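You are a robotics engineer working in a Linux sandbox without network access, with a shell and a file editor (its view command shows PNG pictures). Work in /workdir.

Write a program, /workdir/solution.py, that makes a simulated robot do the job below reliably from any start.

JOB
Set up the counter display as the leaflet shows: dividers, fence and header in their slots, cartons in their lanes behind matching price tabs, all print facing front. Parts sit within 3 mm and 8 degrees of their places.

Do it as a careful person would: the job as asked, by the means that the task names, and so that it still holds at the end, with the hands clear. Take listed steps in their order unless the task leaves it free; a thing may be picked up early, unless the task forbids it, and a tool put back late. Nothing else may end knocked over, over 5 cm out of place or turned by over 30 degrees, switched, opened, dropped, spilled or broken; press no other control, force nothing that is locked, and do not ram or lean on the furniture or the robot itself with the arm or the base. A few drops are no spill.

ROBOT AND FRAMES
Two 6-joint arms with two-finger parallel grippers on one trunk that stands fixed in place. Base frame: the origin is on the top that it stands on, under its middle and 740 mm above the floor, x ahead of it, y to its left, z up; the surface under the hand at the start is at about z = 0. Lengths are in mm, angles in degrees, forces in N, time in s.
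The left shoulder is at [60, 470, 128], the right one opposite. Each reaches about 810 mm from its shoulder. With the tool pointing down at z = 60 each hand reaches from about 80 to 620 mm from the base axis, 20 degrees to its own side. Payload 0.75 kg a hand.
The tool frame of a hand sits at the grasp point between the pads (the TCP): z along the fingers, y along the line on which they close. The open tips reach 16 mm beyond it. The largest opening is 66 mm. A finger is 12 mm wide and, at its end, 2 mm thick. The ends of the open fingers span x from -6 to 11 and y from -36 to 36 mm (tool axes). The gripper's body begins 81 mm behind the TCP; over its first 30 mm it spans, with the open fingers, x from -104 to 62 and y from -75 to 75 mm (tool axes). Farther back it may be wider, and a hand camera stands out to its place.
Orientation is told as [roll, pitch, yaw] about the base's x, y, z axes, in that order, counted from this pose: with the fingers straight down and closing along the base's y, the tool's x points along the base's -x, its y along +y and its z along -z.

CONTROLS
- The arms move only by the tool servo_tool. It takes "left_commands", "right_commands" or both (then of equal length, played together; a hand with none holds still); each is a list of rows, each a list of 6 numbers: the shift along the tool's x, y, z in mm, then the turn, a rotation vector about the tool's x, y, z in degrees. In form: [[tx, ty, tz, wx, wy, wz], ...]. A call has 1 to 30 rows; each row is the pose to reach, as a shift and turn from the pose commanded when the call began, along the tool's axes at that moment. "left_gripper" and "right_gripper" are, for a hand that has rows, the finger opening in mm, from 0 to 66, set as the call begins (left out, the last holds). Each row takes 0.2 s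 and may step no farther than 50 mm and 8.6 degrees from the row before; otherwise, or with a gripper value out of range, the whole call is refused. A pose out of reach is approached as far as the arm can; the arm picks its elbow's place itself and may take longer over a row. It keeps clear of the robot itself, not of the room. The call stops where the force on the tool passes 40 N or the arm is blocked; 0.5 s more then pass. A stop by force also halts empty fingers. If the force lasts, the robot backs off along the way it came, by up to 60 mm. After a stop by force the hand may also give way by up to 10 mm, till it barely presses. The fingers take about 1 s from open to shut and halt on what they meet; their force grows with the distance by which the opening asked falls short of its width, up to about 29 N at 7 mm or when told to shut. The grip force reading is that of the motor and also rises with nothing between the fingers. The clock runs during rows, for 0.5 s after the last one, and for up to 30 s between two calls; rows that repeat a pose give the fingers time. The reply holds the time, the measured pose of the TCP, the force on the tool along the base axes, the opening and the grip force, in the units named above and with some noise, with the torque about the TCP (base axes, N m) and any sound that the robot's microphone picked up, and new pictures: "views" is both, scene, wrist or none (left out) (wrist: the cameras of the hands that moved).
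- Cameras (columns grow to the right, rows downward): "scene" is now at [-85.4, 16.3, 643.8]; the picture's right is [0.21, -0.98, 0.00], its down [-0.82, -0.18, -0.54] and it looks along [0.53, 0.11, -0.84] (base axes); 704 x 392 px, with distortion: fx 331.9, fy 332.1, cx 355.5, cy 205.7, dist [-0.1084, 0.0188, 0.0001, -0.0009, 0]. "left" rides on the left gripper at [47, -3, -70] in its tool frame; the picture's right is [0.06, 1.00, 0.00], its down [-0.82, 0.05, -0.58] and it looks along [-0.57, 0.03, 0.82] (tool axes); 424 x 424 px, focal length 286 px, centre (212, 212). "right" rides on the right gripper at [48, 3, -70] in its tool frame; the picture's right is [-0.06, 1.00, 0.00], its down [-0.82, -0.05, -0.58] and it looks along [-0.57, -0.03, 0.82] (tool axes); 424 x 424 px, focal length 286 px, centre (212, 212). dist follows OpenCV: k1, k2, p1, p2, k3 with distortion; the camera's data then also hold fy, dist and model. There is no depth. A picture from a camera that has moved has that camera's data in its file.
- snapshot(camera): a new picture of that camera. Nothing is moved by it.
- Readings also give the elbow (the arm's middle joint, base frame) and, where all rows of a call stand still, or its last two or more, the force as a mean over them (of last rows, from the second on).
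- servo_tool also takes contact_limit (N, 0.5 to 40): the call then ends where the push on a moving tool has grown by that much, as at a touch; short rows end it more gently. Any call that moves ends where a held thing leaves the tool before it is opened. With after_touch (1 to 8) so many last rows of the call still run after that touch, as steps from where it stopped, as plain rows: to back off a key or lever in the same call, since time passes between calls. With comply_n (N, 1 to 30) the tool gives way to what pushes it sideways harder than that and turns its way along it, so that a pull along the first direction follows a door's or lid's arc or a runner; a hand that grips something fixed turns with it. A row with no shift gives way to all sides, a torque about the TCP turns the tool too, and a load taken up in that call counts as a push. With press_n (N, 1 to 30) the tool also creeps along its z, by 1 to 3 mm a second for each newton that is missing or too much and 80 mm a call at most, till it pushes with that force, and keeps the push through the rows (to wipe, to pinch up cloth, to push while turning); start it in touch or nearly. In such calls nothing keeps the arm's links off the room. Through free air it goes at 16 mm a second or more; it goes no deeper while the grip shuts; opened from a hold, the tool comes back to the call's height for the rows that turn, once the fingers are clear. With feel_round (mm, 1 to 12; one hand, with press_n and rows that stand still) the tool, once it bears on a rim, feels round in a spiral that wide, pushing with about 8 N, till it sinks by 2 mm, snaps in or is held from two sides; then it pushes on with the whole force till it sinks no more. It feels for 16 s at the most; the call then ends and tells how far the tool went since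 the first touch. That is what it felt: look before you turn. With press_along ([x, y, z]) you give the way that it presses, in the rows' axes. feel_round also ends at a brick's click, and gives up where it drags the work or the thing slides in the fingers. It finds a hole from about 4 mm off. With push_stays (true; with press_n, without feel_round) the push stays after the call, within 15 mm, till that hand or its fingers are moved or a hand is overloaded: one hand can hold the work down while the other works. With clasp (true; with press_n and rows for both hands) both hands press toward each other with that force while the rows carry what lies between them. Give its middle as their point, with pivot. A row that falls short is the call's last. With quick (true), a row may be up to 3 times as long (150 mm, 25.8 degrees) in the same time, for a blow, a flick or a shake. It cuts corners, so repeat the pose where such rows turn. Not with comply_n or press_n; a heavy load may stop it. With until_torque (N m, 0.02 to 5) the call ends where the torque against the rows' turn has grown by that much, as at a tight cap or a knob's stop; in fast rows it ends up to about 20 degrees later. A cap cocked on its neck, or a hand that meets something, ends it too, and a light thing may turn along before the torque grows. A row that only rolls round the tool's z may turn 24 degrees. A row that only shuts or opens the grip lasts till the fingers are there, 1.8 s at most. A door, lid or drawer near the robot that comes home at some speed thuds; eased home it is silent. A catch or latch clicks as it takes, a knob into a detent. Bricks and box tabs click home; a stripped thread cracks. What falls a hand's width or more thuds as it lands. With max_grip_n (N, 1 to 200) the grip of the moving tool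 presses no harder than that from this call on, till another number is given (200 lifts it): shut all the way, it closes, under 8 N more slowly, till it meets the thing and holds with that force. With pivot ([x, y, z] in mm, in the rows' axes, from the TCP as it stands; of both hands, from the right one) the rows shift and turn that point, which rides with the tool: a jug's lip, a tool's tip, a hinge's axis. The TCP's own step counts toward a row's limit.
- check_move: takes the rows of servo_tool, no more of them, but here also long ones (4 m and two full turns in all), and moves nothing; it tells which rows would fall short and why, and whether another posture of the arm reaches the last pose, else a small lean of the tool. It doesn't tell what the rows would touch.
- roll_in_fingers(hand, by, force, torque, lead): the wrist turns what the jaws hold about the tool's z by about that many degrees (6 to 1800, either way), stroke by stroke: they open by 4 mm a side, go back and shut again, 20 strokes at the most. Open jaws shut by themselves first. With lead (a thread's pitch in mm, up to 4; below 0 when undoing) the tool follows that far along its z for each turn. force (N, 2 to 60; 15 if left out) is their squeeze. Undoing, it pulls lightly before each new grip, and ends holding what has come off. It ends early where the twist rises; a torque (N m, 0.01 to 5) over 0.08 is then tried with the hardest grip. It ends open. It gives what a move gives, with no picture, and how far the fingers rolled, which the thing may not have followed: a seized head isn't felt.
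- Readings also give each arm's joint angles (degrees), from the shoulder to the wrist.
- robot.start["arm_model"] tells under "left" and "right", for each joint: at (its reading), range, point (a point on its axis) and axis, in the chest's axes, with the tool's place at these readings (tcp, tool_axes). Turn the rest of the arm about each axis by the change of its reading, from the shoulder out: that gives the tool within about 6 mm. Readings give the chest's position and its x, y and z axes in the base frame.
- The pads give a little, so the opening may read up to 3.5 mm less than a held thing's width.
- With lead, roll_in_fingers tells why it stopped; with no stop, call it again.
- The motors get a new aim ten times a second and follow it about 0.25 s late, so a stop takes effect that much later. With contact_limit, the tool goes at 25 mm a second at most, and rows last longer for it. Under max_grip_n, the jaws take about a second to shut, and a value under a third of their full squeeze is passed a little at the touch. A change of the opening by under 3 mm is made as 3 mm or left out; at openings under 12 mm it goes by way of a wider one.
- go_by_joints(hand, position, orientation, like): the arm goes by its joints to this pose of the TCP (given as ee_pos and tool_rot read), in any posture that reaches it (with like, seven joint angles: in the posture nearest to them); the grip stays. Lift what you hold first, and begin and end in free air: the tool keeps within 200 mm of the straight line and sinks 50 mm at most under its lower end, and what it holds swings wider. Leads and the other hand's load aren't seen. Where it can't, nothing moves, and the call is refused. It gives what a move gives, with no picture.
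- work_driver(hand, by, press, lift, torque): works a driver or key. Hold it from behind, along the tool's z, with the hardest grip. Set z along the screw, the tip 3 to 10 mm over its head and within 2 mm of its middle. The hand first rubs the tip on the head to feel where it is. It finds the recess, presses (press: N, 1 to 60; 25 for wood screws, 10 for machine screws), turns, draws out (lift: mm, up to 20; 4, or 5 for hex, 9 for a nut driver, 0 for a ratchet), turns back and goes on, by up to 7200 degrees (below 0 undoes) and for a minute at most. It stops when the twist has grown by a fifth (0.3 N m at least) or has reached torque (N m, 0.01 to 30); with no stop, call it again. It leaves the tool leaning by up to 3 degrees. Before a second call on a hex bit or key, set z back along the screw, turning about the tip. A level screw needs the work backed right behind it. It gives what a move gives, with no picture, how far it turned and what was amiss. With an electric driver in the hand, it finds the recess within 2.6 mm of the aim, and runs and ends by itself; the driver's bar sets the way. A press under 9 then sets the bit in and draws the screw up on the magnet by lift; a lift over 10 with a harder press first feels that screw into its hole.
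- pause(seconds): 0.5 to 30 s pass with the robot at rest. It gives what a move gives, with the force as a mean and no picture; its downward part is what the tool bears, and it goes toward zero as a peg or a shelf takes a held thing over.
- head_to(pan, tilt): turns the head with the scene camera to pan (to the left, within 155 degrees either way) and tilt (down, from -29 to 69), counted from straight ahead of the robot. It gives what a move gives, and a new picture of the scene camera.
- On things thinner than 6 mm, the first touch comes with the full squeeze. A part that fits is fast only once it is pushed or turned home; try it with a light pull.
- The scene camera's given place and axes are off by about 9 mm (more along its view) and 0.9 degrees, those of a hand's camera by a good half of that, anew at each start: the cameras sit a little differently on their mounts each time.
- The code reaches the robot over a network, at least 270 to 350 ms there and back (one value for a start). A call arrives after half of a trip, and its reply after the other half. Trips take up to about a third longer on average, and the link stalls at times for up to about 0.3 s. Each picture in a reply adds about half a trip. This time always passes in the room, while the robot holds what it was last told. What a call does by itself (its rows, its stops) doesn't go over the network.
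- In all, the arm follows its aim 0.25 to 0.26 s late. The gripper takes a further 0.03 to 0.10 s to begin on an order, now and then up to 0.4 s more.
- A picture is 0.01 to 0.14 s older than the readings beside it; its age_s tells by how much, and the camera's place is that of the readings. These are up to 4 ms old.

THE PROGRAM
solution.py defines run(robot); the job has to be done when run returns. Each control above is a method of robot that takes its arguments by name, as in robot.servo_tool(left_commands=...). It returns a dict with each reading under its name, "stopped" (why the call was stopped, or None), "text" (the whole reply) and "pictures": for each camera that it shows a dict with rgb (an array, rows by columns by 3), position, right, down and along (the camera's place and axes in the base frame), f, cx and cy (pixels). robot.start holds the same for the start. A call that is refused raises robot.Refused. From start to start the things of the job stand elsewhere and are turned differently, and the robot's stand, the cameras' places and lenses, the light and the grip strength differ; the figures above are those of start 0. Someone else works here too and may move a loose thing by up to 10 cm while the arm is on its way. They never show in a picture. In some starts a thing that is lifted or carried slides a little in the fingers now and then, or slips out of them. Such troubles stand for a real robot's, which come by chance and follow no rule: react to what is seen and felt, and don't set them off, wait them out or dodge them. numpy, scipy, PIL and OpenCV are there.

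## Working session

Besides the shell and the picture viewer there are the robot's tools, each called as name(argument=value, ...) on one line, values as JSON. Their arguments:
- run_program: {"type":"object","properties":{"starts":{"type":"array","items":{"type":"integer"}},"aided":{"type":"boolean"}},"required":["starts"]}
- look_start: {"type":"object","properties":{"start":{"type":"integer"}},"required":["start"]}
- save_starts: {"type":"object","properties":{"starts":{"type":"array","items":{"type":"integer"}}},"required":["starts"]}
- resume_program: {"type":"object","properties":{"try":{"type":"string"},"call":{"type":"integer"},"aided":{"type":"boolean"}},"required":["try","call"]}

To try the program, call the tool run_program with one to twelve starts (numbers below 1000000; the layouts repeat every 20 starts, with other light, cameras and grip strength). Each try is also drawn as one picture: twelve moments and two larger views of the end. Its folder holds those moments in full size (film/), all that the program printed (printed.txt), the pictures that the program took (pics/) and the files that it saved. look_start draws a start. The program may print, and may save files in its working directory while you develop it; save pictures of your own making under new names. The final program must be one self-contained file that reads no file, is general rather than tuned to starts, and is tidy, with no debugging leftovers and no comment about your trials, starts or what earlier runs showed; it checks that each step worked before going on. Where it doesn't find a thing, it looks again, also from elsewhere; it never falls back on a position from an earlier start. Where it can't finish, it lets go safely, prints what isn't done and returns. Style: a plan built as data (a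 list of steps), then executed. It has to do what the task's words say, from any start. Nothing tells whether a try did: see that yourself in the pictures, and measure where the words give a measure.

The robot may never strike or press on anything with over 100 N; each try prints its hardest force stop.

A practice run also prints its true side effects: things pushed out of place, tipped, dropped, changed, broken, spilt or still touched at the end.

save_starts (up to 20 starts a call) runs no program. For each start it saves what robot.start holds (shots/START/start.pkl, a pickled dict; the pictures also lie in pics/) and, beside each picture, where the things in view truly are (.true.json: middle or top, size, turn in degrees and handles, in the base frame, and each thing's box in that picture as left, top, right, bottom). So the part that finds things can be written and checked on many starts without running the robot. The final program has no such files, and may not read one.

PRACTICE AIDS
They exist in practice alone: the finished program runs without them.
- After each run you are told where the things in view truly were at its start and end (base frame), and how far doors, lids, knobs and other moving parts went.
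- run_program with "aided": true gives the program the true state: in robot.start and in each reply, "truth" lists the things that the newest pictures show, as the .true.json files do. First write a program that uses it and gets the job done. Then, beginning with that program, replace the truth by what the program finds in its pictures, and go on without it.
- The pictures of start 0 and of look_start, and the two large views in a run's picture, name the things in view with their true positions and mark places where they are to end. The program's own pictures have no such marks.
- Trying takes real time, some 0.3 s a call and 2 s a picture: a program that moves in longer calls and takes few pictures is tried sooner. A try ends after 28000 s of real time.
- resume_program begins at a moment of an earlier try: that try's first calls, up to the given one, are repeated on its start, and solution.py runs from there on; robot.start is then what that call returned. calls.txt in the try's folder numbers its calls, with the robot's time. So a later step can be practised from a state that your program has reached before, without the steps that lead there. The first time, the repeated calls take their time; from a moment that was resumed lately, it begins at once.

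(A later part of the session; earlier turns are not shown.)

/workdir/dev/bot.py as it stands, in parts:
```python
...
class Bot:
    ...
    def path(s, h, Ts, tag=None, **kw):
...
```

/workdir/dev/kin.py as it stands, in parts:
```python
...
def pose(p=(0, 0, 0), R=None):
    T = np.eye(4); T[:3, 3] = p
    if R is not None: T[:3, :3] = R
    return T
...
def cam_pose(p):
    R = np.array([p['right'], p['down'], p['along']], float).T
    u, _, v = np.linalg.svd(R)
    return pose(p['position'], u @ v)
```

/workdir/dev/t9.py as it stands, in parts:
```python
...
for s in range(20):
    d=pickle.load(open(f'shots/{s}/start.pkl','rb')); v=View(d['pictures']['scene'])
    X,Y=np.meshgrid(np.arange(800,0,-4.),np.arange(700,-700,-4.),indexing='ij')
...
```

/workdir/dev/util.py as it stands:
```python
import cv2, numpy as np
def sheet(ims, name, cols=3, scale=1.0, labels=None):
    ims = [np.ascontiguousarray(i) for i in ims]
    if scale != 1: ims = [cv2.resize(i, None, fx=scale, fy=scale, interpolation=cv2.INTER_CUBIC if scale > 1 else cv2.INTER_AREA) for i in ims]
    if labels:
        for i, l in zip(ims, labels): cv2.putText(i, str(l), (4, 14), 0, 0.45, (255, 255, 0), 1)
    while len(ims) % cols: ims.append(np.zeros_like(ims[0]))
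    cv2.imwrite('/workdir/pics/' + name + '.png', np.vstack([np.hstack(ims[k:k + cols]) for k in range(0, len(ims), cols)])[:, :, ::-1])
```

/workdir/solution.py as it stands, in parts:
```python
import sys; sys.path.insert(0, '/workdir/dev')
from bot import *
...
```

View /workdir/pics/a.png

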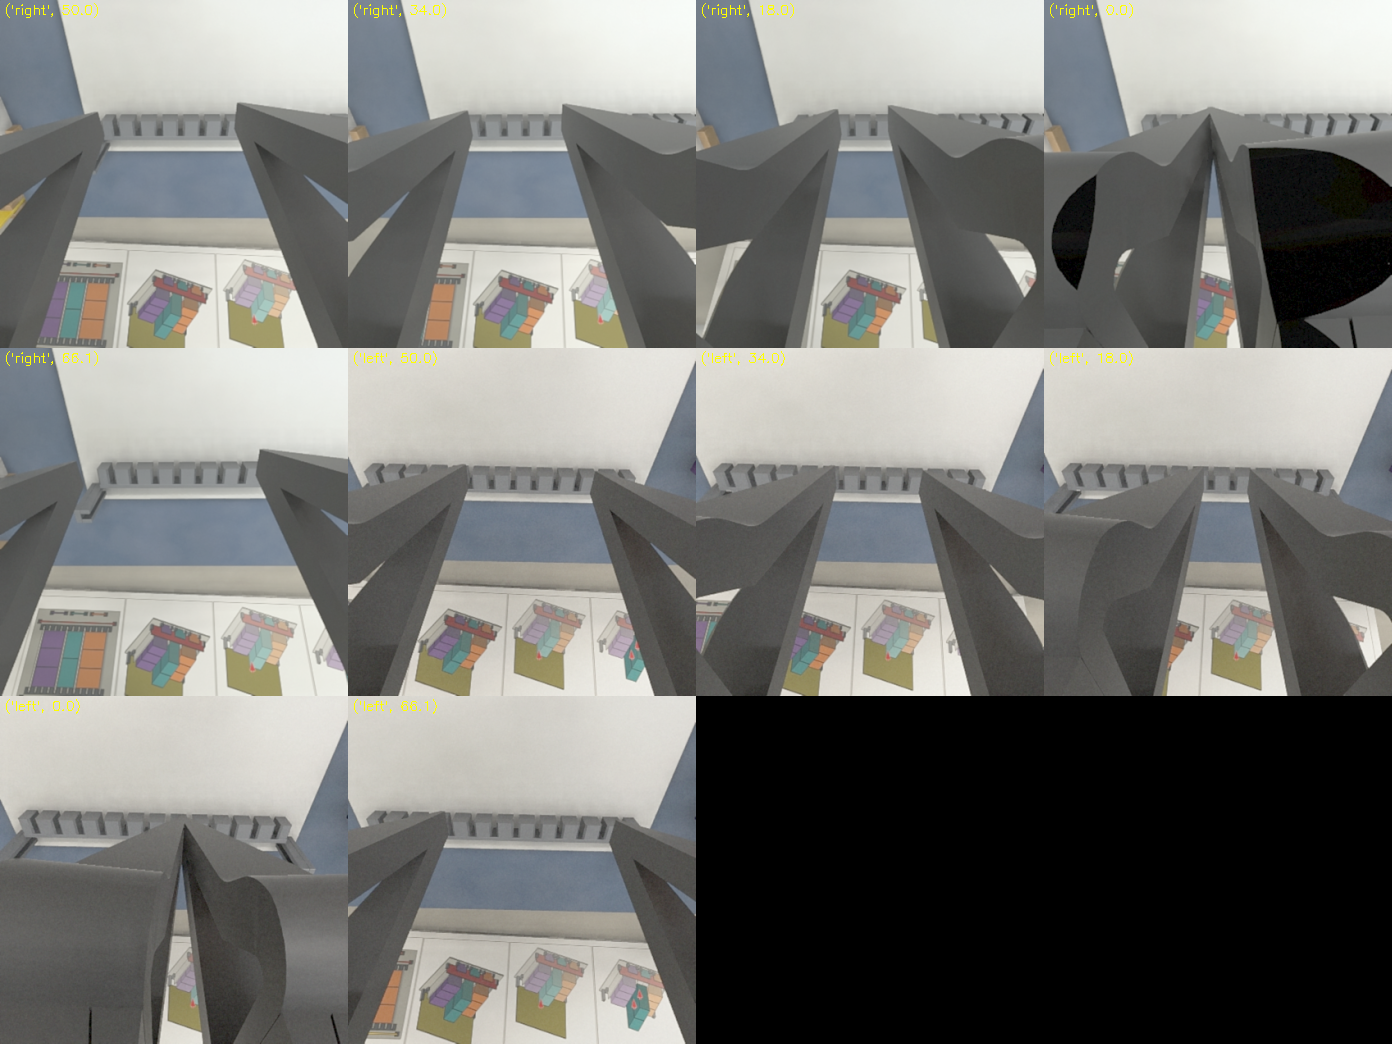

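View /workdir/pics/b.png

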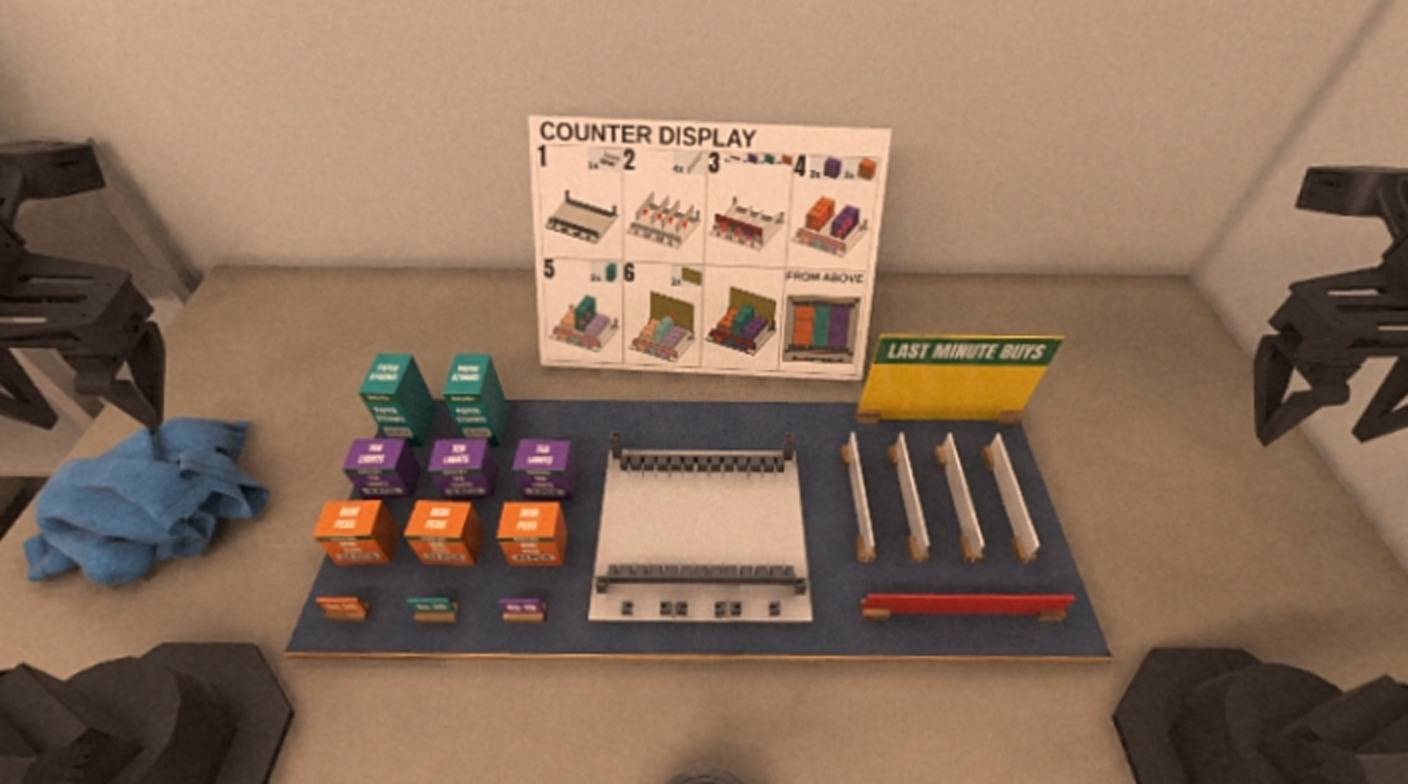

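```bash
mkdir -p /workdir/src; cd /workdir/src; cat > a_job.py <<'EOF'
"""Sets up the counter display that the leaflet shows, with two arms.

Everything in the room is modelled as boxes. The head camera finds the tray and the loose parts; each arm then
learns its own errors from pictures of the tray. A part is looked at closely before it is gripped, measured again
in the hand over its place while the other hand's camera watches, eased in by feel, and checked when it stands free.

Lengths are in mm and angles in degrees. A pose is a 4 x 4 matrix, in the base frame unless said otherwise.
"""
import itertools
from collections import namedtuple

import cv2
import numpy as np
from scipy import ndimage
from scipy.spatial.transform import Rotation

# ------------------------------------------------------------------------------------------------------- the job

# A part's own frame is in its middle; its print faces -x and z is up. Bite is how far down the fingers take it.
Kind = namedtuple('Kind', 'name size colour bite')
DIVIDER = Kind('divider', (3, 143, 36), 'white', 22)
FENCE = Kind('fence', (3, 196, 36), 'red', 21)
HEADER = Kind('header', (3, 196, 140), 'yellow', 27)
ORANGE_TAB = Kind('orange tab', (3, 38, 32), 'orange', 16)
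TEAL_TAB = Kind('teal tab', (3, 38, 32), 'teal', 16)
PURPLE_TAB = Kind('purple tab', (3, 38, 32), 'purple', 16)
PEGS = Kind('peg carton', (39, 54, 58), 'orange', 17)
STRAWS = Kind('straw carton', (59, 39, 95), 'teal', 24)
LIGHTS = Kind('tea light carton', (39, 54, 58), 'purple', 17)

# A step puts one part at x, y and yaw in the tray's frame. Its gates are the rims that the part has to pass on
# the way down: the rim's height over the tray's floor, and how far along x the part keeps off its place there.
Step = namedtuple('Step', 'kind x y yaw gates')
COMB, FENCE_POST, HEADER_POST, CLIP, LANE = 13.7, 20.0, 40.0, 12.7, 36.0
INTO_LANE = ((LANE, -5), (COMB, 0))
PLAN = [
    *[Step(DIVIDER, 0, y, 90, ((COMB, 0),)) for y in (82.5, 22.5, -22.5, -82.5)],
    Step(FENCE, -81.25, 0, 0, ((FENCE_POST, 0),)),
    Step(PURPLE_TAB, -103.3, -52.5, 0, ((CLIP, 0),)),
    Step(TEAL_TAB, -103.3, 0, 0, ((CLIP, 0),)),
    Step(ORANGE_TAB, -103.3, 52.5, 0, ((CLIP, 0),)),
    *[Step(LIGHTS, x, -52.5, 0, INTO_LANE) for x in (40.3, 0, -40.3)],
    *[Step(PEGS, x, 52.5, 0, INTO_LANE) for x in (40.3, 0, -40.3)],
    *[Step(STRAWS, x, 0, 0, INTO_LANE) for x in (30.2, -30.2)],
    Step(HEADER, 82.3, 0, 0, ((HEADER_POST, 0),)),
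]


class Setback(Exception):
    """Something did not go as planned; the step is tried again from a fresh look."""


# --------------------------------------------------------------------------------------------------------- poses

def shift(x, y, z):
    T = np.eye(4)
    T[:3, 3] = x, y, z
    return T


def turn(axis, angle):
    """Turn about the axis 'x', 'y' or 'z'."""
    i, j = {'x': (1, 2), 'y': (2, 0), 'z': (0, 1)}[axis]
    T = np.eye(4)
    T[i, i] = T[j, j] = np.cos(np.radians(angle))
    T[j, i] = np.sin(np.radians(angle))
    T[i, j] = -T[j, i]
    return T


def motion(numbers):
    """The pose for a shift and a rotation vector, or the poses for rows of them."""
    numbers = np.asarray(numbers, float)
    T = np.tile(np.eye(4), numbers.shape[:-1] + (1, 1))
    T[..., :3, 3] = numbers[..., :3]
    T[..., :3, :3] = Rotation.from_rotvec(numbers[..., 3:], degrees=True).as_matrix()
    return T


def six(T):
    """Shift and rotation vector of a pose."""
    return np.r_[T[:3, 3], Rotation.from_matrix(T[:3, :3]).as_rotvec(degrees=True)]


def inv(T):
    back = np.eye(4)
    back[:3, :3] = T[:3, :3].T
    back[:3, 3] = -T[:3, :3].T @ T[:3, 3]
    return back


def apply(T, points):
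    return points @ T[:3, :3].T + T[:3, 3]


def apart(A, B):
    """Distance and angle between two poses."""
    d = six(inv(A) @ B)
    return np.linalg.norm(d[:3]), np.linalg.norm(d[3:])


def up(T, height):
    return shift(0, 0, height) @ T


def grid(*ranges):
    """All combinations of values; each range is (reach to either side, step), or 0 for none."""
    axes = [np.arange(-(r[0] // r[1]), r[0] // r[1] + 1) * r[1] if r else [0] for r in ranges]
    return np.stack(np.meshgrid(*axes, indexing='ij'), -1).reshape(-1, len(ranges))


EOF
cat > b_shapes.py <<'EOF'
# -------------------------------------------------------------------------------------------------------- shapes

COLOURS = {
    'table': (150, 146, 130), 'mat': (62, 80, 106), 'wood': (160, 122, 75), 'white': (215, 215, 208),
    'grey': (86, 90, 92), 'black': (48, 48, 46), 'red': (200, 45, 42), 'yellow': (215, 180, 25),
    'green': (35, 95, 55), 'orange': (220, 110, 35), 'purple': (105, 62, 145), 'teal': (35, 130, 125),
}
MAT, FLOOR = 12.0, 17.6  # heights of the mat on the board and of the tray's floor


class Body:
    """Boxes (x0, x1, y0, y1, z0, z1, colour) at a pose."""

    def __init__(self, boxes, pose):
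        self.pose = pose
        spans = np.array([box[:6] for box in boxes], float).reshape(-1, 3, 2)
        self.low, self.high = spans.min(2), spans.max(2)
        self.colours = np.array([COLOURS[box[6]] for box in boxes], float)

    @cached_property
    def rims(self):
        """Points along the boxes' edges: place, step along, the two faces' normals, box, distance to a corner."""
        rows = []
        for box, (low, high) in enumerate(zip(self.low, self.high)):
            for a, su, sv in itertools.product(range(3), (-1, 1), (-1, 1)):
                u, v, length = (a + 1) % 3, (a + 2) % 3, high[a] - low[a]
                n = int(np.clip(length, 1, 300))
                along = (np.arange(n) + 0.5) * length / n
                row = np.zeros((n, 14))
                row[:, [u, v]] = (high if su > 0 else low)[u], (high if sv > 0 else low)[v]
                row[:, [3 + a, 6 + u, 9 + v, 12]] = length / n, su, sv, box
                row[:, a], row[:, 13] = low[a] + along, np.minimum(along, along[::-1])
                rows.append(row)
        return np.vstack(rows)

    @cached_property
    def shell(self):
        """Points all over the boxes' faces, closer on small boxes."""
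        points = []
        for low, high in zip(self.low, self.high):
            counts = np.ceil((high - low) / np.clip(np.median(high - low) / 3, 5, 16)).astype(int) + 1
            cells = np.indices(counts).reshape(3, -1).T / (counts - 1)
            points.append(low + cells[((cells == 0) | (cells == 1)).any(1)] * (high - low))
        return np.vstack(points)

    def distance(self, points, limit):
        """How near the points come, up to a limit."""
        points = apply(inv(self.pose), points)
        near = ((points > self.low.min(0) - limit) & (points < self.high.max(0) + limit)).all(1)
        if not near.any():
            return limit
        beyond = np.maximum(self.low - points[near, None], points[near, None] - self.high)
        return min(limit, (np.linalg.norm(beyond.clip(0), axis=2) + beyond.max(2).clip(None, 0)).min())

    def cast(self, origin, rays):
        """For each ray: the depth at which it meets the body, the box, and the z of that face's normal."""
        origin, rays = apply(inv(self.pose), origin), rays @ self.pose[:3, :3]
        slopes = (1 / np.where(np.abs(rays) < 1e-9, 1e-9, rays)).astype(np.float32).T[:, :, None]
        a, b = (slopes * (side - origin).astype(np.float32).T[:, None] for side in (self.low, self.high))
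        enter = np.minimum(a, b)
        depth = enter.max(0)
        depth[(depth > np.maximum(a, b).min(0)) | (depth < 0)] = np.inf
        ray, box = np.arange(len(rays)), depth.argmin(1)
        axis = enter[:, ray, box].argmax(0)
        return depth[ray, box], box, -np.sign(rays[ray, axis]) * self.pose[2, axis]


class Part(Body):
    """One of the things to be placed."""

    def __init__(self, kind, pose):
        x, y, z = self.half = np.array(kind.size) / 2
        band = 36 if kind is HEADER else 0
        boxes = [(-x, x, -y, y, -z, z - band, kind.colour)]
        if band:
            boxes += [(-x, 0, -y, y, z - band, z, 'green'), (0, x, -y, y, z - band, z, kind.colour)]
        super().__init__(boxes, pose)
        self.kind = kind
        self.thin = x < 3
        self.corners = self.half * list(itertools.product((-1, 1), repeat=3))
        self.faced = kind in (DIVIDER, FENCE)  # whether it is known which side is the front

    def height(self):
        """From its lowest corner up to its middle."""
        return np.abs(self.pose[2, :3]) @ self.half


def tray_boxes():
    boxes = [(-112.3, 91.9, -107.9, 107.9, MAT - FLOOR, 0, 'white')]
    slots = (np.arange(12) - 5.5) * 15
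    for side in (-1, 1):
        boxes.append((side * 72.3, side * 75.2, -92, 92, 0, COMB, 'grey'))
        boxes += [(side * 61.25, side * 72.3, a, b, 0, COMB, 'grey')
                  for a, b in zip([-92, *slots + 1.87], [*slots - 1.87, 92])]
    posts = [(-81.25, 0, 98.8, FENCE_POST), (82.3, 0, 98.8, HEADER_POST)]
    posts += [(-103.3, y, 19.65, CLIP) for y in (-52.5, 0, 52.5)]
    for (x, y, end, height), side in itertools.product(posts, (-1, 1)):
        boxes.append((x - 4.7, x + 4.7, y + side * end, y + side * (end + 3.7), 0, height, 'grey'))
        boxes += [(x + jaw * 2, x + jaw * 4.7, y + side * (end - 5.85), y + side * end, 0, height, 'grey')
                  for jaw in (-1, 1)]
    return boxes


def rack_boxes(part):
    """The wooden blocks between which a thin part stands at first, in its own frame."""
    end, foot = part.half[1] - 2, -part.half[2]
    return [(jaw * 2, jaw * 7.5, side * max(end - 24, 0), side * end, foot, foot + 10, 'wood')
            for jaw in (-1, 1) for side in (-1, 1)]


def hand_boxes(gap):
    """A hand in its tool frame."""
    finger = [(-4, 10, 3, 6, 16), (-10, 12, 7, -8, 6), (-18, 14, 14, -30, -8), (-30, 22, 28, -81, -30)]
    boxes = [(x0, x1, side * gap / 2, side * (gap / 2 + thick), z0, z1, 'black')
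             for x0, x1, thick, z0, z1 in finger for side in (-1, 1)]
    return boxes + [(-45, 62, -75, 75, -111, -81, 'black'), (-104, 50, -40, 40, -150, -81, 'black'),
                    (-45, 45, -45, 45, -235, -150, 'black'), (30, 64, -20, 20, -81, -60, 'black')]


# In the tray's frame: the board, the table, and the room kept free for the leaflet that leans behind the board.
BOARD = (-143.4, 172.2, -385, 396)
BOARD_BOXES = [(*BOARD, MAT - FLOOR - 1, MAT - FLOOR, 'mat'), (*BOARD, -FLOOR, MAT - FLOOR - 1, 'wood')]
TABLE_BOXES = [(-900, 900, -1200, 1200, -60, -FLOOR, 'table')]
LEAFLET_BOXES = [(BOARD[1] + 20 + 0.55 * z, 600, -260, 340, z - FLOOR, z + 50 - FLOOR, 'table')
                 for z in range(0, 300, 50)]


EOF
cat > c_vision.py <<'EOF'
# -------------------------------------------------------------------------------------------------------- seeing

# Samples along edges as a camera should see them: their places in the room and in the picture, the direction
# across the edge, and the change of colour in that direction (a unit vector, and its size over the brightness).
Edges = namedtuple('Edges', 'points pixels across change contrast')
Fit = namedtuple('Fit', 'share count information')  # share of the samples that met an edge, and how many did


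class View:
    """A picture and the pose of its camera (x right, y down, z along the view)."""

    def __init__(self, picture, pose):
        self.pose = pose
        self.focal = np.array([picture['f'], picture.get('fy', picture['f'])])
        self.centre = np.array([picture['cx'], picture['cy']]) - 0.5
        rgb = np.asarray(picture['rgb'])
        self.free = np.zeros(rgb.shape[:2], np.uint8)  # pixels that show the room
        self.free[3:-3, 3:-3] = 1
        if 'dist' in picture:
            lens = np.array([[self.focal[0], 0, self.centre[0]], [0, self.focal[1], self.centre[1]], [0, 0, 1]])
            rgb = cv2.undistort(rgb, lens, np.array(picture['dist'], float))
        self.image = cv2.GaussianBlur(rgb.astype(np.float32), (0, 0), 0.6)

    def project(self, points):
        local = apply(inv(self.pose), points)
        return local[..., :2] / np.maximum(local[..., 2:], 1e-3) * self.focal + self.centre, local[..., 2]

    def rays(self, pixels):
        return np.c_[(pixels - self.centre) / self.focal, np.ones(len(pixels))] @ self.pose[:3, :3].T

    def at_height(self, pixel, z):
        ray = self.rays(np.array([pixel], float))[0]
        return self.pose[:3, 3] + ray * (z - self.pose[2, 3]) / min(ray[2], -1e-3)

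    def read(self, image, pixels):
        """An image's values at the nearest pixels."""
        columns = (pixels[..., 0] + 0.5).clip(0, image.shape[1] - 1).astype(int)
        return image[(pixels[..., 1] + 0.5).clip(0, image.shape[0] - 1).astype(int), columns]

    def cast(self, bodies, pixels):
        """What should show at these pixels: depth, body, box and colour."""
        rays, n = self.rays(pixels), len(pixels)
        depth, owner, boxes = np.full(n, np.inf), np.full(n, -1), np.zeros(n, int)
        colour = np.tile(np.array(COLOURS['table'], float), (n, 1))
        for index, body in enumerate(bodies):
            far, box, facing = body.cast(self.pose[:3, 3], rays)
            hit = far < depth
            depth[hit], owner[hit], boxes[hit] = far[hit], index, box[hit]
            colour[hit] = body.colours[box[hit]] * (0.66 + 0.34 * facing[hit, None].clip(0))
        return depth, owner, boxes, colour

    def edges(self, bodies, wanted, spacing=5.0):
        """The edges of the wanted bodies that should be seen among all the bodies."""
        rows = []
        for body in wanted:
            rims = body.rims
            toward = apply(inv(body.pose), self.pose[:3, 3]) - rims[:, :3]
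            rims = rims[((rims[:, 6:9] * toward).sum(1) > 0) | ((rims[:, 9:12] * toward).sum(1) > 0)]
            points = apply(body.pose, rims[:, :3])
            pixels, depth = self.project(points)
            along = self.project(points + rims[:, 3:6] @ body.pose[:3, :3].T)[0] - pixels
            length = np.linalg.norm(along, axis=1) + 1e-9
            keep = (depth > 15) & (self.read(self.free, pixels) > 0)
            keep &= rims[:, 13] * length > 1.8 * np.linalg.norm(rims[:, 3:6], axis=1)
            keep &= np.diff(np.floor(np.cumsum(length * keep) / spacing), prepend=0) > 0
            rows.append(np.c_[points, pixels, along[:, 1] / length, -along[:, 0] / length, depth,
                              np.full(len(rims), bodies.index(body)), rims[:, 12]][keep])
        rows = np.vstack(rows)
        n, pixels, across = len(rows), rows[:, 3:5], rows[:, 5:7]
        depth, owner, box, colour = self.cast(bodies, np.vstack([pixels, pixels - 1.3 * across, pixels + 1.3 * across]))
        own = (owner.reshape(3, n) == rows[:, 8]) & (box.reshape(3, n) == rows[:, 9])
        before, after = colour.reshape(3, n, 3)[1:]
        size = np.linalg.norm(after - before, axis=1)
        keep = (depth[:n] > rows[:, 7] - 0.4) & (own[1] | own[2]) & (size > 25)
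        contrast = size / ((before + after).mean(1) / 2 + 15)
        return Edges(rows[keep, :3], pixels[keep], across[keep], (after - before)[keep] / size[keep, None],
                     contrast[keep])

    def steps(self, edges, reach):
        """For each sample, the four likeliest colour steps within reach across it: offsets and merits."""
        if not len(edges.points):
            return np.zeros((0, 4)), np.zeros((0, 4))
        offsets = np.arange(-reach - 1.5, reach + 1.6, 0.5)
        line = edges.pixels[:, None] + offsets[:, None] * edges.across[:, None]
        along = edges.across[:, None, ::-1] * [1.2, -1.2]
        profile = sum(cv2.remap(self.image, (line + k * along).astype(np.float32), None, cv2.INTER_CUBIC,
                                borderMode=cv2.BORDER_REPLICATE) for k in (-1, 0, 1)) / 3
        slope = profile[:, 2:] - profile[:, :-2]
        rise = (slope * edges.change[:, None]).sum(2)
        a, b, c = rise[:, :-2], rise[:, 1:-1], rise[:, 2:]
        peak = (b > a) & (b >= c) & (b > 2.5) & (self.read(self.free, line[:, 2:-2]) > 0)
        where = offsets[2:-2] + 0.25 * (a - c) / np.minimum(a - 2 * b + c, -1e-6)
        strength = 3 * b / (profile[:, 2:-2].mean(2) + 15) / edges.contrast[:, None]
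        likeness = b / (np.linalg.norm(slope[:, 1:-1], axis=2) + 1e-6)
        merit = peak * strength.clip(0, 1) * likeness.clip(0, 1) ** 4
        best = np.argsort(-merit, axis=1)[:, :4]
        return np.take_along_axis(where * peak, best, 1), np.take_along_axis(merit, best, 1)

    def slopes(self, edges, frame):
        """Pixels by which each sample moves across its edge, per mm and degree of the edges in a frame's axes."""
        local, across = apply(inv(self.pose), edges.points), edges.across * self.focal
        pull = np.c_[across, -(across * local[:, :2]).sum(1) / local[:, 2]] / local[:, 2:]
        pull = pull @ self.pose[:3, :3].T @ frame[:3, :3]
        return np.c_[pull, np.radians(np.cross(apply(inv(frame), edges.points), pull))]

    def scores(self, edges, moves, blur):
        """How well the edges suit the picture after each of many moves."""
        soft = cv2.GaussianBlur(self.image, (0, 0), blur)
        gradient = np.dstack([np.gradient(soft, axis=1), np.gradient(soft, axis=0)])
        gradient *= self.free[..., None] * 3.4 * blur / (soft.mean(2, keepdims=True) + 15)
        weights = np.c_[edges.change * edges.across[:, :1], edges.change * edges.across[:, 1:]]
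        weights = (weights / edges.contrast[:, None]).astype(np.float32)
        cameras = (inv(self.pose) @ moves)[:, :3].astype(np.float32)
        total = np.zeros(len(moves))
        for i in range(0, len(weights), 1 + len(weights) // 250):
            local = cameras @ np.append(edges.points[i], 1).astype(np.float32)
            pixels = local[:, :2] / np.maximum(local[:, 2:], 1) * self.focal + self.centre
            total += (self.read(gradient, pixels) @ weights[i]).clip(-0.3, 1)
        return total


def align(views, edges_in, move, frame, sigma, reaches=(8, 4, 2, 2), done=np.eye(4)):
    """Brings edges onto the pictures. move(D) moves them by D; sigma is how far off they may be, in frame's axes."""
    prior = np.diag(1 / np.array(sigma, float) ** 2)
    for reach in reaches:
        edges = [edges_in(view) for view in views]
        slopes = np.vstack([view.slopes(e, frame) for view, e in zip(views, edges)])
        where, merit = map(np.vstack, zip(*[view.steps(e, reach) for view, e in zip(views, edges)]))
        so_far, step = six(inv(frame) @ done @ frame), np.zeros(6)
        for width in np.geomspace(0.6 * reach, max(0.6, 0.2 * reach), 6):
            votes = merit * np.exp(-0.5 * ((where - (slopes @ step)[:, None]) / width) ** 2)
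            total = votes.sum(1)
            weight = total / (total + 0.15) * merit.max(1) / max(width, 1) ** 2
            information = (slopes.T * weight) @ slopes
            pull = slopes.T @ (weight * (votes * where).sum(1) / (total + 1e-9))
            step = np.linalg.solve(information + prior, pull - prior @ so_far)
        change = frame @ motion(step) @ inv(frame)
        move(change)
        done = change @ done
    count = int((total > 0.25).sum())
    return Fit(count / max(len(total), 1), count, information)


def search(views, edges_in, frame, ranges, blur=2.2):
    """The move, out of a grid in frame's axes, after which the edges suit the pictures best."""
    moves = frame @ motion(grid(*ranges)) @ inv(frame)
    return moves[sum(view.scores(edges_in(view), moves, blur) for view in views).argmax()]


def fit_camera(view, bodies, wanted, frame, sigma, ranges=None):
    """Corrects a view's pose by the wanted bodies; with ranges, after a search in the camera's own axes."""
    def edges_in(seen):
        return seen.edges(bodies, wanted)

    def move(change):
        view.pose = inv(change) @ view.pose

    jump = search([view], edges_in, view.pose, ranges) if ranges else np.eye(4)
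    move(jump)
    return align([view], edges_in, move, frame, sigma, (10, 5, 3, 2) if ranges else (5, 3, 2), jump)


def fit_body(body, views, bodies, frame, sigma, ranges=None):
    """Corrects a body's pose by its edges in the views; with ranges, after a search in frame's axes."""
    def edges_in(view):
        return view.edges(bodies, [body], 3.5)

    def move(change):
        body.pose = change @ body.pose

    jump = search(views, edges_in, frame, ranges) if ranges else np.eye(4)
    move(jump)
    return align(views, edges_in, move, frame, sigma, (6, 4, 2, 2), jump)


def camera_pose(picture):
    """A picture's camera pose as the robot tells it."""
    T = shift(*picture['position'])
    T[:3, :3] = Rotation.from_matrix(np.array([picture['right'], picture['down'], picture['along']]).T).as_matrix()
    return T


EOF
sed -i 's/^from collections import namedtuple/from collections import namedtuple\nfrom functools import cached_property/' a_job.py
cat > /workdir/dev/lib.py <<'EOF'
import glob, pickle, sys, time, json, copy
exec(compile(''.join(open(f).read() for f in sorted(glob.glob('/workdir/src/[a-y]_*.py'))), 'main', 'exec'))
sys.path.insert(0, '/workdir/dev')
from util import sheet
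np.set_printoptions(precision=2, suppress=True, linewidth=200)
def draw(v, bodies, wanted=None, scale=2, step=3):
    E = v.edges(bodies, wanted or bodies, step)
    im = cv2.resize(np.clip((v.image.clip(0) / 255.) ** 0.75 * 255 * np.where(v.free, 1, 0.6)[..., None], 0, 255).astype(np.uint8), None, fx=scale, fy=scale, interpolation=cv2.INTER_CUBIC)
    for u in E.pixels: cv2.circle(im, tuple((((u + 0.5) * scale - 0.5) * 8).round().astype(int)), 5, (0, 255, 0), -1, cv2.LINE_AA, 3)
    return im
EOF
cd /workdir; cat > dev/u1.py <<'EOF'
import sys; sys.path.insert(0,'dev')
from lib import *
ims=[]
for s in range(20):
    d=pickle.load(open(f'shots/{s}/start.pkl','rb')); p=d['pictures']['scene']; v=View(p,camera_pose(p))
    t=time.time()
    T=shift(330,0,FLOOR); tray=Body(tray_boxes(),T); board=Body(BOARD_BOXES,T); table=Body(TABLE_BOXES,T); B=[table,board,tray]
    D=search([v],lambda v:v.edges(B,[tray],4),T,((170,6),(250,6),0,0,0,(20,4)))
    for b in B: b.pose=D@b.pose
    T0=v.pose.copy()
    f=fit_camera(v,B,[tray],v.pose,[9,9,12,1,1,1])
    f2=align([v],lambda v:v.edges(B,[tray,board]),lambda D:setattr(v,'pose',inv(D)@v.pose),v.pose,[9,9,12,1,1,1],(10,5,3,2))
    print(s,six(tray.pose),round(f.share,2),round(f2.share,2),six(inv(T0)@v.pose),round(time.time()-t,1))
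    ims.append(draw(v,B,[tray,board],1))
sheet(ims[:6],'a',2)
EOF
python dev/u1.py
```

```text
0 [306.   12.   17.6   0.    0.    0. ] 0.84 0.38 [ 4.55  0.01 15.37  0.01 -0.4   0.18] 1.0
1 [342.  -48.   17.6   0.    0.    0. ] 0.9 0.38 [ 15.03 -10.83 -16.37  -0.6   -0.89   0.7 ] 1.2
2 [366.  -60.   17.6   0.    0.    0. ] 0.86 0.38 [ 26.04 -20.07   3.8   -1.3   -1.94   0.19] 0.8
3 [342.  -48.   17.6   0.    0.    0. ] 0.86 0.35 [ 17.76  -4.96 -30.01  -0.15  -1.57   0.34] 0.9
4 [360.  -42.   17.6   0.    0.    0. ] 0.91 0.38 [  6.33 -15.13   5.15  -1.07  -0.26   1.17] 0.6
5 [348.  -54.   17.6   0.    0.    0. ] 0.83 0.34 [ 26.21 -20.15 -22.35  -0.73  -1.81  -0.33] 0.6
6 [354.  -66.   17.6   0.    0.    0. ] 0.83 0.36 [ 20.42 -18.45 -14.28  -0.91  -1.42   1.25] 0.8
7 [348.  -48.   17.6   0.    0.    0. ] 0.9 0.35 [ 19.82 -14.77  -7.98  -0.97  -1.37   0.15] 0.6
8 [342.  -54.   17.6   0.    0.    0. ] 0.89 0.37 [30.43 -9.97 -1.23 -0.85 -2.53 -0.42] 0.7
9 [282.    6.   17.6   0.    0.    0. ] 0.89 0.4 [17.05 -1.32 -4.73  0.08 -1.43  0.97] 1.3
10 [348.  -36.   17.6   0.    0.    0. ] 0.87 0.37 [  9.92  -9.25 -10.46  -0.29  -0.95  -0.64] 1.1
11 [342.  -36.   17.6   0.    0.    0. ] 0.89 0.39 [  9.96  -0.22 -17.62   0.31  -0.97   0.23] 0.9
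12 [ 336.  -108.    17.6    0.     0.     0. ] 0.91 0.36 [ 27.53 -10.36  -1.19  -0.78  -2.06   0.52] 0.7
13 [354.  -18.   17.6   0.    0.    0. ] 0.87 0.36 [ 28.79 -11.24 -10.92  -0.53  -1.83   0.64] 0.8
14 [336.  -54.   17.6   0.    0.    0. ] 0.88 0.33 [ 20.31 -13.1    0.32  -0.76  -1.43   0.44] 1.0
15 [354.  -54.   17.6   0.    0.    0. ] 0.82 0.37 [ 13.78 -20.4  -13.67  -1.35  -1.12   1.2 ] 1.1
16 [342.  -36.   17.6   0.    0.    0. ] 0.83 0.37 [ 8.56 -7.85 -2.9  -0.28 -0.53  0.48] 1.0
17 [348.   12.   17.6   0.    0.    0. ] 0.82 0.37 [16.97 -6.19  2.33 -0.36 -1.36 -0.62] 1.1
18 [354.  -42.   17.6   0.    0.    0. ] 0.95 0.38 [11.97 -9.91  1.88 -0.5  -0.63  1.  ] 1.0
19 [372.  -42.   17.6   0.    0.    0. ] 0.94 0.36 [ 13.72 -26.19   7.63  -1.96  -1.16  -0.15] 1.0
```

View /workdir/pics/a.png

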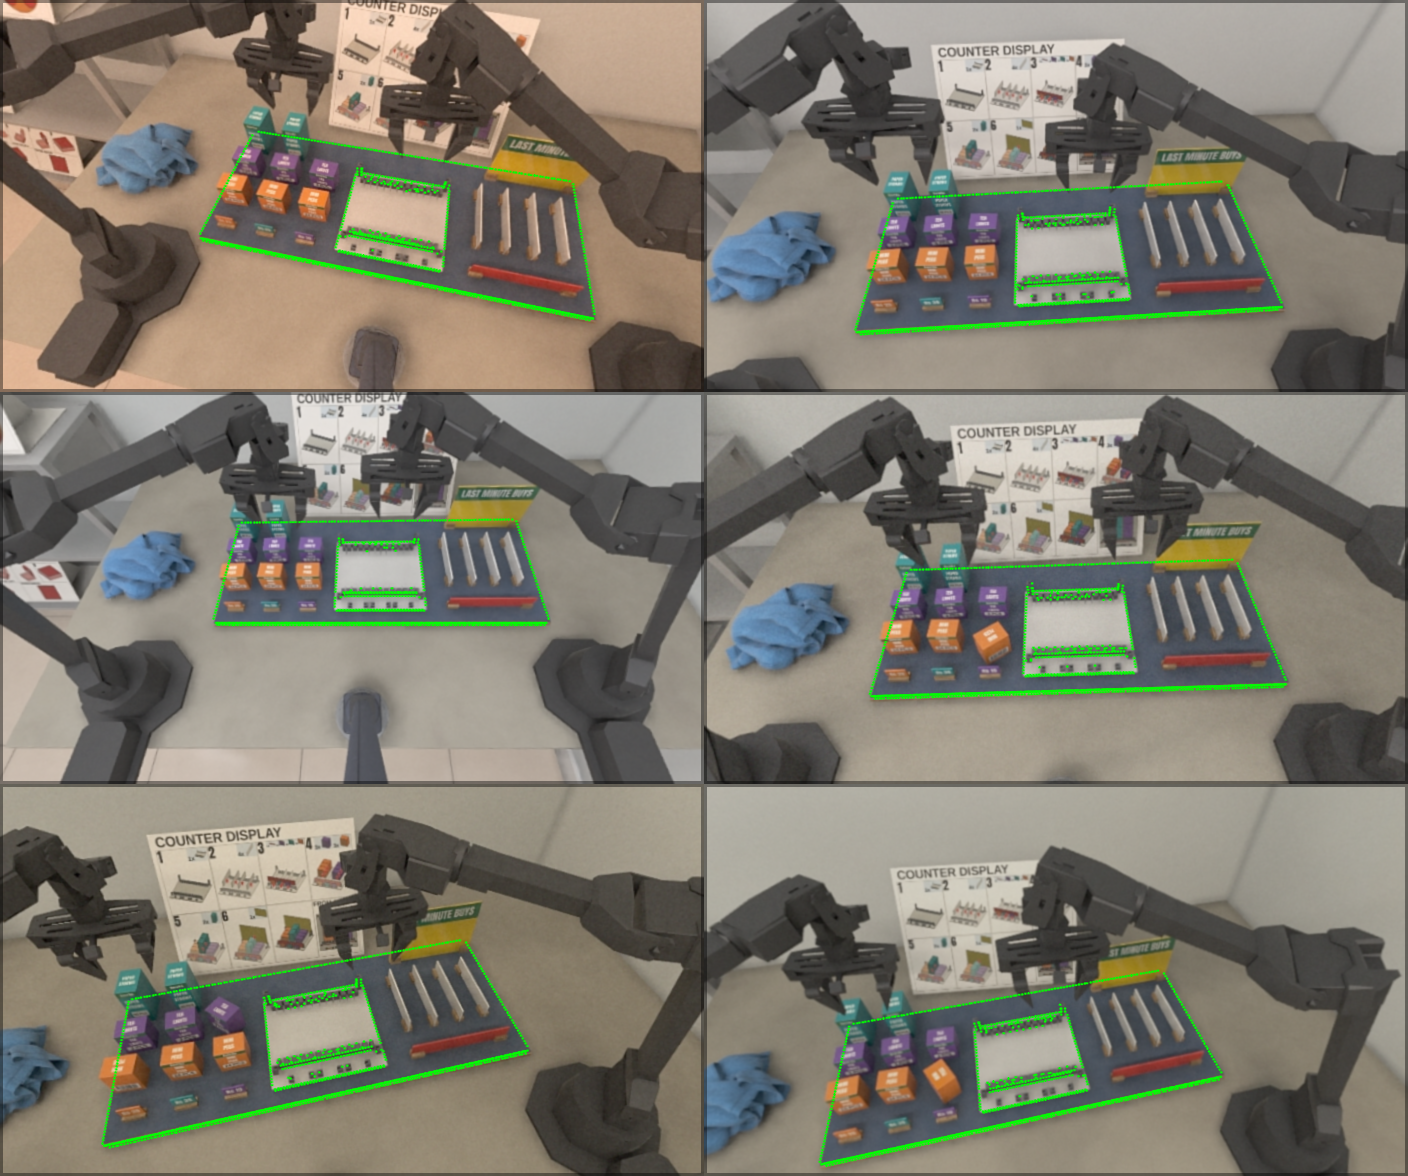

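```bash
cd /workdir; cat shots/3/pics/*scene.true.json | head -c 900; echo; cat >> dev/lib.py <<'EOF'
NAMED={'lane divider':DIVIDER,'front fence':FENCE,'header panel':HEADER,'orange price tab':ORANGE_TAB,'teal price tab':TEAL_TAB,'purple price tab':PURPLE_TAB,'peg carton':PEGS,'straw carton':STRAWS,'tea light carton':LIGHTS}
EOF
ls shots/3 shots/3/pics
```

```text
{"time_s": 0.0, "things": [{"name": "lane divider", "centre": [370.0, -215.0, 30.0], "size": [143.0, 3.0, 36.0], "yaw": 0.0, "tilt": 0, "foot_top_z": [12.0, 48.0], "box": [445, 185, 462, 249]}, {"name": "lane divider", "centre": [370.0, -270.0, 30.0], "size": [143.0, 3.0, 36.0], "yaw": 0.0, "tilt": 0, "foot_top_z": [12.0, 48.0], "box": [469, 185, 490, 248]}, {"name": "lane divider", "centre": [370.0, -325.0, 30.0], "size": [143.0, 3.0, 36.0], "yaw": 0.0, "tilt": 0, "foot_top_z": [12.0, 48.0], "box": [493, 184, 516, 247]}, {"name": "lane divider", "centre": [370.0, -380.0, 30.0], "size": [143.0, 3.0, 36.0], "yaw": 0.0, "tilt": 0, "foot_top_z": [12.0, 48.0], "box": [516, 183, 542, 246]}, {"name": "front fence", "centre": [245.0, -300.0, 30.0], "size": [196.0, 3.0, 36.0], "yaw": -90.0, "tilt": 0, "foot_top_z": [12.0, 48.0], "box": [457, 259, 559, 274]}, {"name": "header panel", "centre": [4
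shots/3:
pics
start.pkl

shots/3/pics:
000_left.json
000_left.png
000_left.true.json
000_right.json
000_right.png
000_right.true.json
000_scene.json
000_scene.png
000_scene.true.json
```

```bash
cd /workdir; cat >> dev/lib.py <<'EOF'
def true_parts(things):
    return [Part(NAMED[t['name']], shift(*t['centre']) @ turn('z', t['yaw'] + 90)) for t in things if t['name'] in NAMED]
def shot(s):
    d = pickle.load(open(f'/workdir/shots/{s}/start.pkl', 'rb'))
    return d, true_parts(json.load(open(f'/workdir/shots/{s}/pics/000_scene.true.json'))['things'])
EOF
cat > dev/u2.py <<'EOF'
import sys; sys.path.insert(0,'dev')
from lib import *
off=np.array([300.,0]); bd=np.array([-143.4,172.2,-385,396]); S=[]
for s in range(20):
    d,P=shot(s); p=d['pictures']['scene']; v=View(p,camera_pose(p)); k=P[0].pose[:2,3]-[320,-165]; S.append((v,P,k))
for it in range(4):
    R=[];TT=[]
    for v,P,k in S:
        T=shift(*(off+k),FLOOR); tray=Body(tray_boxes(),T); board=Body([(*bd,MAT-FLOOR-.3,MAT-FLOOR,'mat'),(*bd,-FLOOR,MAT-FLOOR-.3,'wood')],T); B=[board,tray]+P
        f=fit_camera(v,B,P+([tray] if it else []),v.pose,[15,15,20,1.5,1.5,1.5],(0,0,(20,10),(3,.3),(3,.3),(2,1)) if it==0 else None)
        fit_body(tray,[v],B,T,[10,10,1,.1,.1,1],((8,1),(8,1),0,0,0,0)); TT.append(six(inv(T)@tray.pose))
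        E=v.edges(B,[board],2); w,m=v.steps(E,5); J=v.slopes(E,T); L=apply(inv(T),E.points); r=[]
        for i in range(4):
            a=i//2; ok=(abs(L[:,a]-bd[i])<.01)&(m[:,0]>.3)&(abs(J[:,a])>.05)&(L[:,2]>MAT-FLOOR-.1); r.append(np.median(w[ok,0]/J[ok,a]) if ok.any() else np.nan)
        R.append(r)
    off+=np.median(TT,0)[:2]; bd+=np.nanmedian(R,0)-np.repeat(np.median(TT,0)[:2],2); print(off,np.median(TT,0),np.std(TT,0),bd,np.nanstd(R,0))
pickle.dump([(v.pose,k+off) for v,P,k in S],open('dev/heads.pkl','wb'))
# colours
out={}
for v,P,k in S:
    T=shift(*(off+k),FLOOR); tray=Body(tray_boxes(),T); board=Body(BOARD_BOXES,T); B=[board,tray]+P
    px=np.indices((704,392)).reshape(2,-1).T.astype(float); px=px[(px[:,1]>90)]
    dep,own,box,col=v.cast(B,px); im=v.read(v.image,px); gain=np.median(im[(own==1)&(box==0)],0)
    print(gain,end=' ')
    for i,b in enumerate(B):
        m=(own==i)&(box==0)
        if m.sum()>10 and i!=1: out.setdefault(b.kind.name if i>1 else 'mat',[]).append(np.median(im[m],0)/gain*212)
print()
for k,a in out.items():
    a=np.array(a); c=np.log((a[:,[0,2]]+8)/(a[:,1:2]+8)); print(k,np.median(a,0),np.median(c,0),np.percentile(c,[5,95],axis=0).T.ravel())
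EOF
python dev/u2.py
```

```text
[297.13   5.37] [-2.87  5.37  0.42 -0.   -0.08  0.12] [0.47 0.66 0.27 0.01 0.02 0.1 ] [-144.7   174.91 -388.31  386.18] [0.89 6.36 0.72 0.56]
[297.09   5.49] [-0.04  0.11  0.21 -0.   -0.05  0.15] [0.2  0.34 0.18 0.   0.01 0.07] [-145.31  173.36 -388.66  386.4 ] [0.95 6.89 0.82 0.43]
[297.07   5.51] [-0.03  0.02  0.21 -0.   -0.04  0.15] [0.21 0.34 0.19 0.01 0.01 0.07] [-144.76  173.24 -388.67  386.44] [0.72 6.81 0.81 0.41]
[297.04   5.53] [-0.02  0.03  0.19 -0.   -0.04  0.15] [0.21 0.33 0.2  0.01 0.01 0.07] [-144.45  173.21 -388.74  386.39] [0.67 6.8  0.82 0.42]
[196.21 159.86 133.27] [162.74 156.48 149.96] [173.87 172.05 169.46] [171.38 165.93 157.16] [160.19 149.28 129.02] [157.1  151.88 139.17] [197.32 187.33 177.45] [145.24 139.28 133.24] [167.83 164.45 161.74] [166.49 160.13 155.09] [147.33 143.9  141.45] [162.5  153.17 143.29] [153.66 150.11 139.79] [163.02 161.64 156.  ] [159.2  153.91 147.28] [177.66 179.66 173.1 ] [147.11 148.42 155.36] [140.03 145.22 144.04] [154.5  150.88 146.96] [182.04 173.6  170.6 ] 
mat [68.31 77.33 94.72] [-0.11  0.18] [-0.12 -0.1   0.17  0.19]
divider [159.33 156.84 156.12] [0.01 0.  ] [ 0.    0.03 -0.01  0.02]
fence [136.31  45.85  43.72] [ 0.98 -0.03] [ 0.92  1.02 -0.07 -0.01]
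header [167.97 137.64  34.45] [ 0.19 -1.22] [ 0.17  0.2  -1.3  -1.15]
orange tab [171.19 115.85  83.67] [ 0.37 -0.32] [ 0.34  0.39 -0.35 -0.29]
peg carton [192.23 131.38  73.76] [ 0.36 -0.52] [ 0.32  0.52 -0.6  -0.45]
teal tab [ 90.66 119.97 122.58] [-0.27  0.02] [-0.33 -0.22 -0.03  0.06]
straw carton [ 63.59 107.29 109.88] [-0.48  0.03] [-0.53 -0.32 -0.    0.05]
purple tab [126.13 101.23 126.31] [0.2  0.21] [0.18 0.22 0.14 0.25]
tea light carton [104.44  88.44 120.25] [0.15 0.28] [0.11 0.21 0.25 0.35]
```

```bash
cd /workdir; cat > dev/u3.py <<'EOF'
import sys; sys.path.insert(0,'dev')
from lib import *
H=pickle.load(open('dev/heads.pkl','rb')); ims=[]; C=[]
for s in (0,2,7,16):
    d,P=shot(s); p=d['pictures']['scene']; v=View(p,H[s][0]); T=shift(*H[s][1],FLOOR)
    tray=Body(tray_boxes(),T); px=v.project(apply(T,grid((45,5),(80,5),0)))[0]; im=v.image/np.median(v.read(v.image,px),0)*212
    q=v.project(apply(T,np.array([[x,y,z] for x in(-150,180) for y in(-400,400) for z in(0,100)])))[0]; a=q.min(0).astype(int).clip(0); b=q.max(0).astype(int)
    crop=im[a[1]:b[1],a[0]:b[0]]; ims.append(cv2.resize(crop.clip(0,255).astype(np.uint8),(900,400),interpolation=cv2.INTER_CUBIC)); C.append(crop.reshape(-1,3))
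def scatter(c):
    o=np.full((400,400,3),255,np.uint8); ch=np.log((c[:,[0,2]]+8)/(c[:,1:2]+8)); u=(ch*[1,-1]*130+[170,130]).astype(int).clip(0,399)
    for k in np.arange(-1.5,1.6,.5): o[:,np.clip(int(170+k*130),0,399)]=200; o[np.clip(int(130+k*130),0,399)]=200
    o[u[:,1],u[:,0]]=c.clip(0,255); return o
sheet([np.hstack([i,scatter(c)]) for i,c in zip(ims,C)],'a',1,0.85)
L=pickle.load(open('runs/003_start0/log.pkl','rb')); o=[]
for i in (20,23,13,27):
    p=[p for k,p in L[i][3]['pictures'].items() if k!='scene'][0]; o.append(scatter(View(p,np.eye(4)).image.reshape(-1,3)))
sheet(o,'b',4,0.8)
EOF
python dev/u3.py
```

```text
(no output)
```

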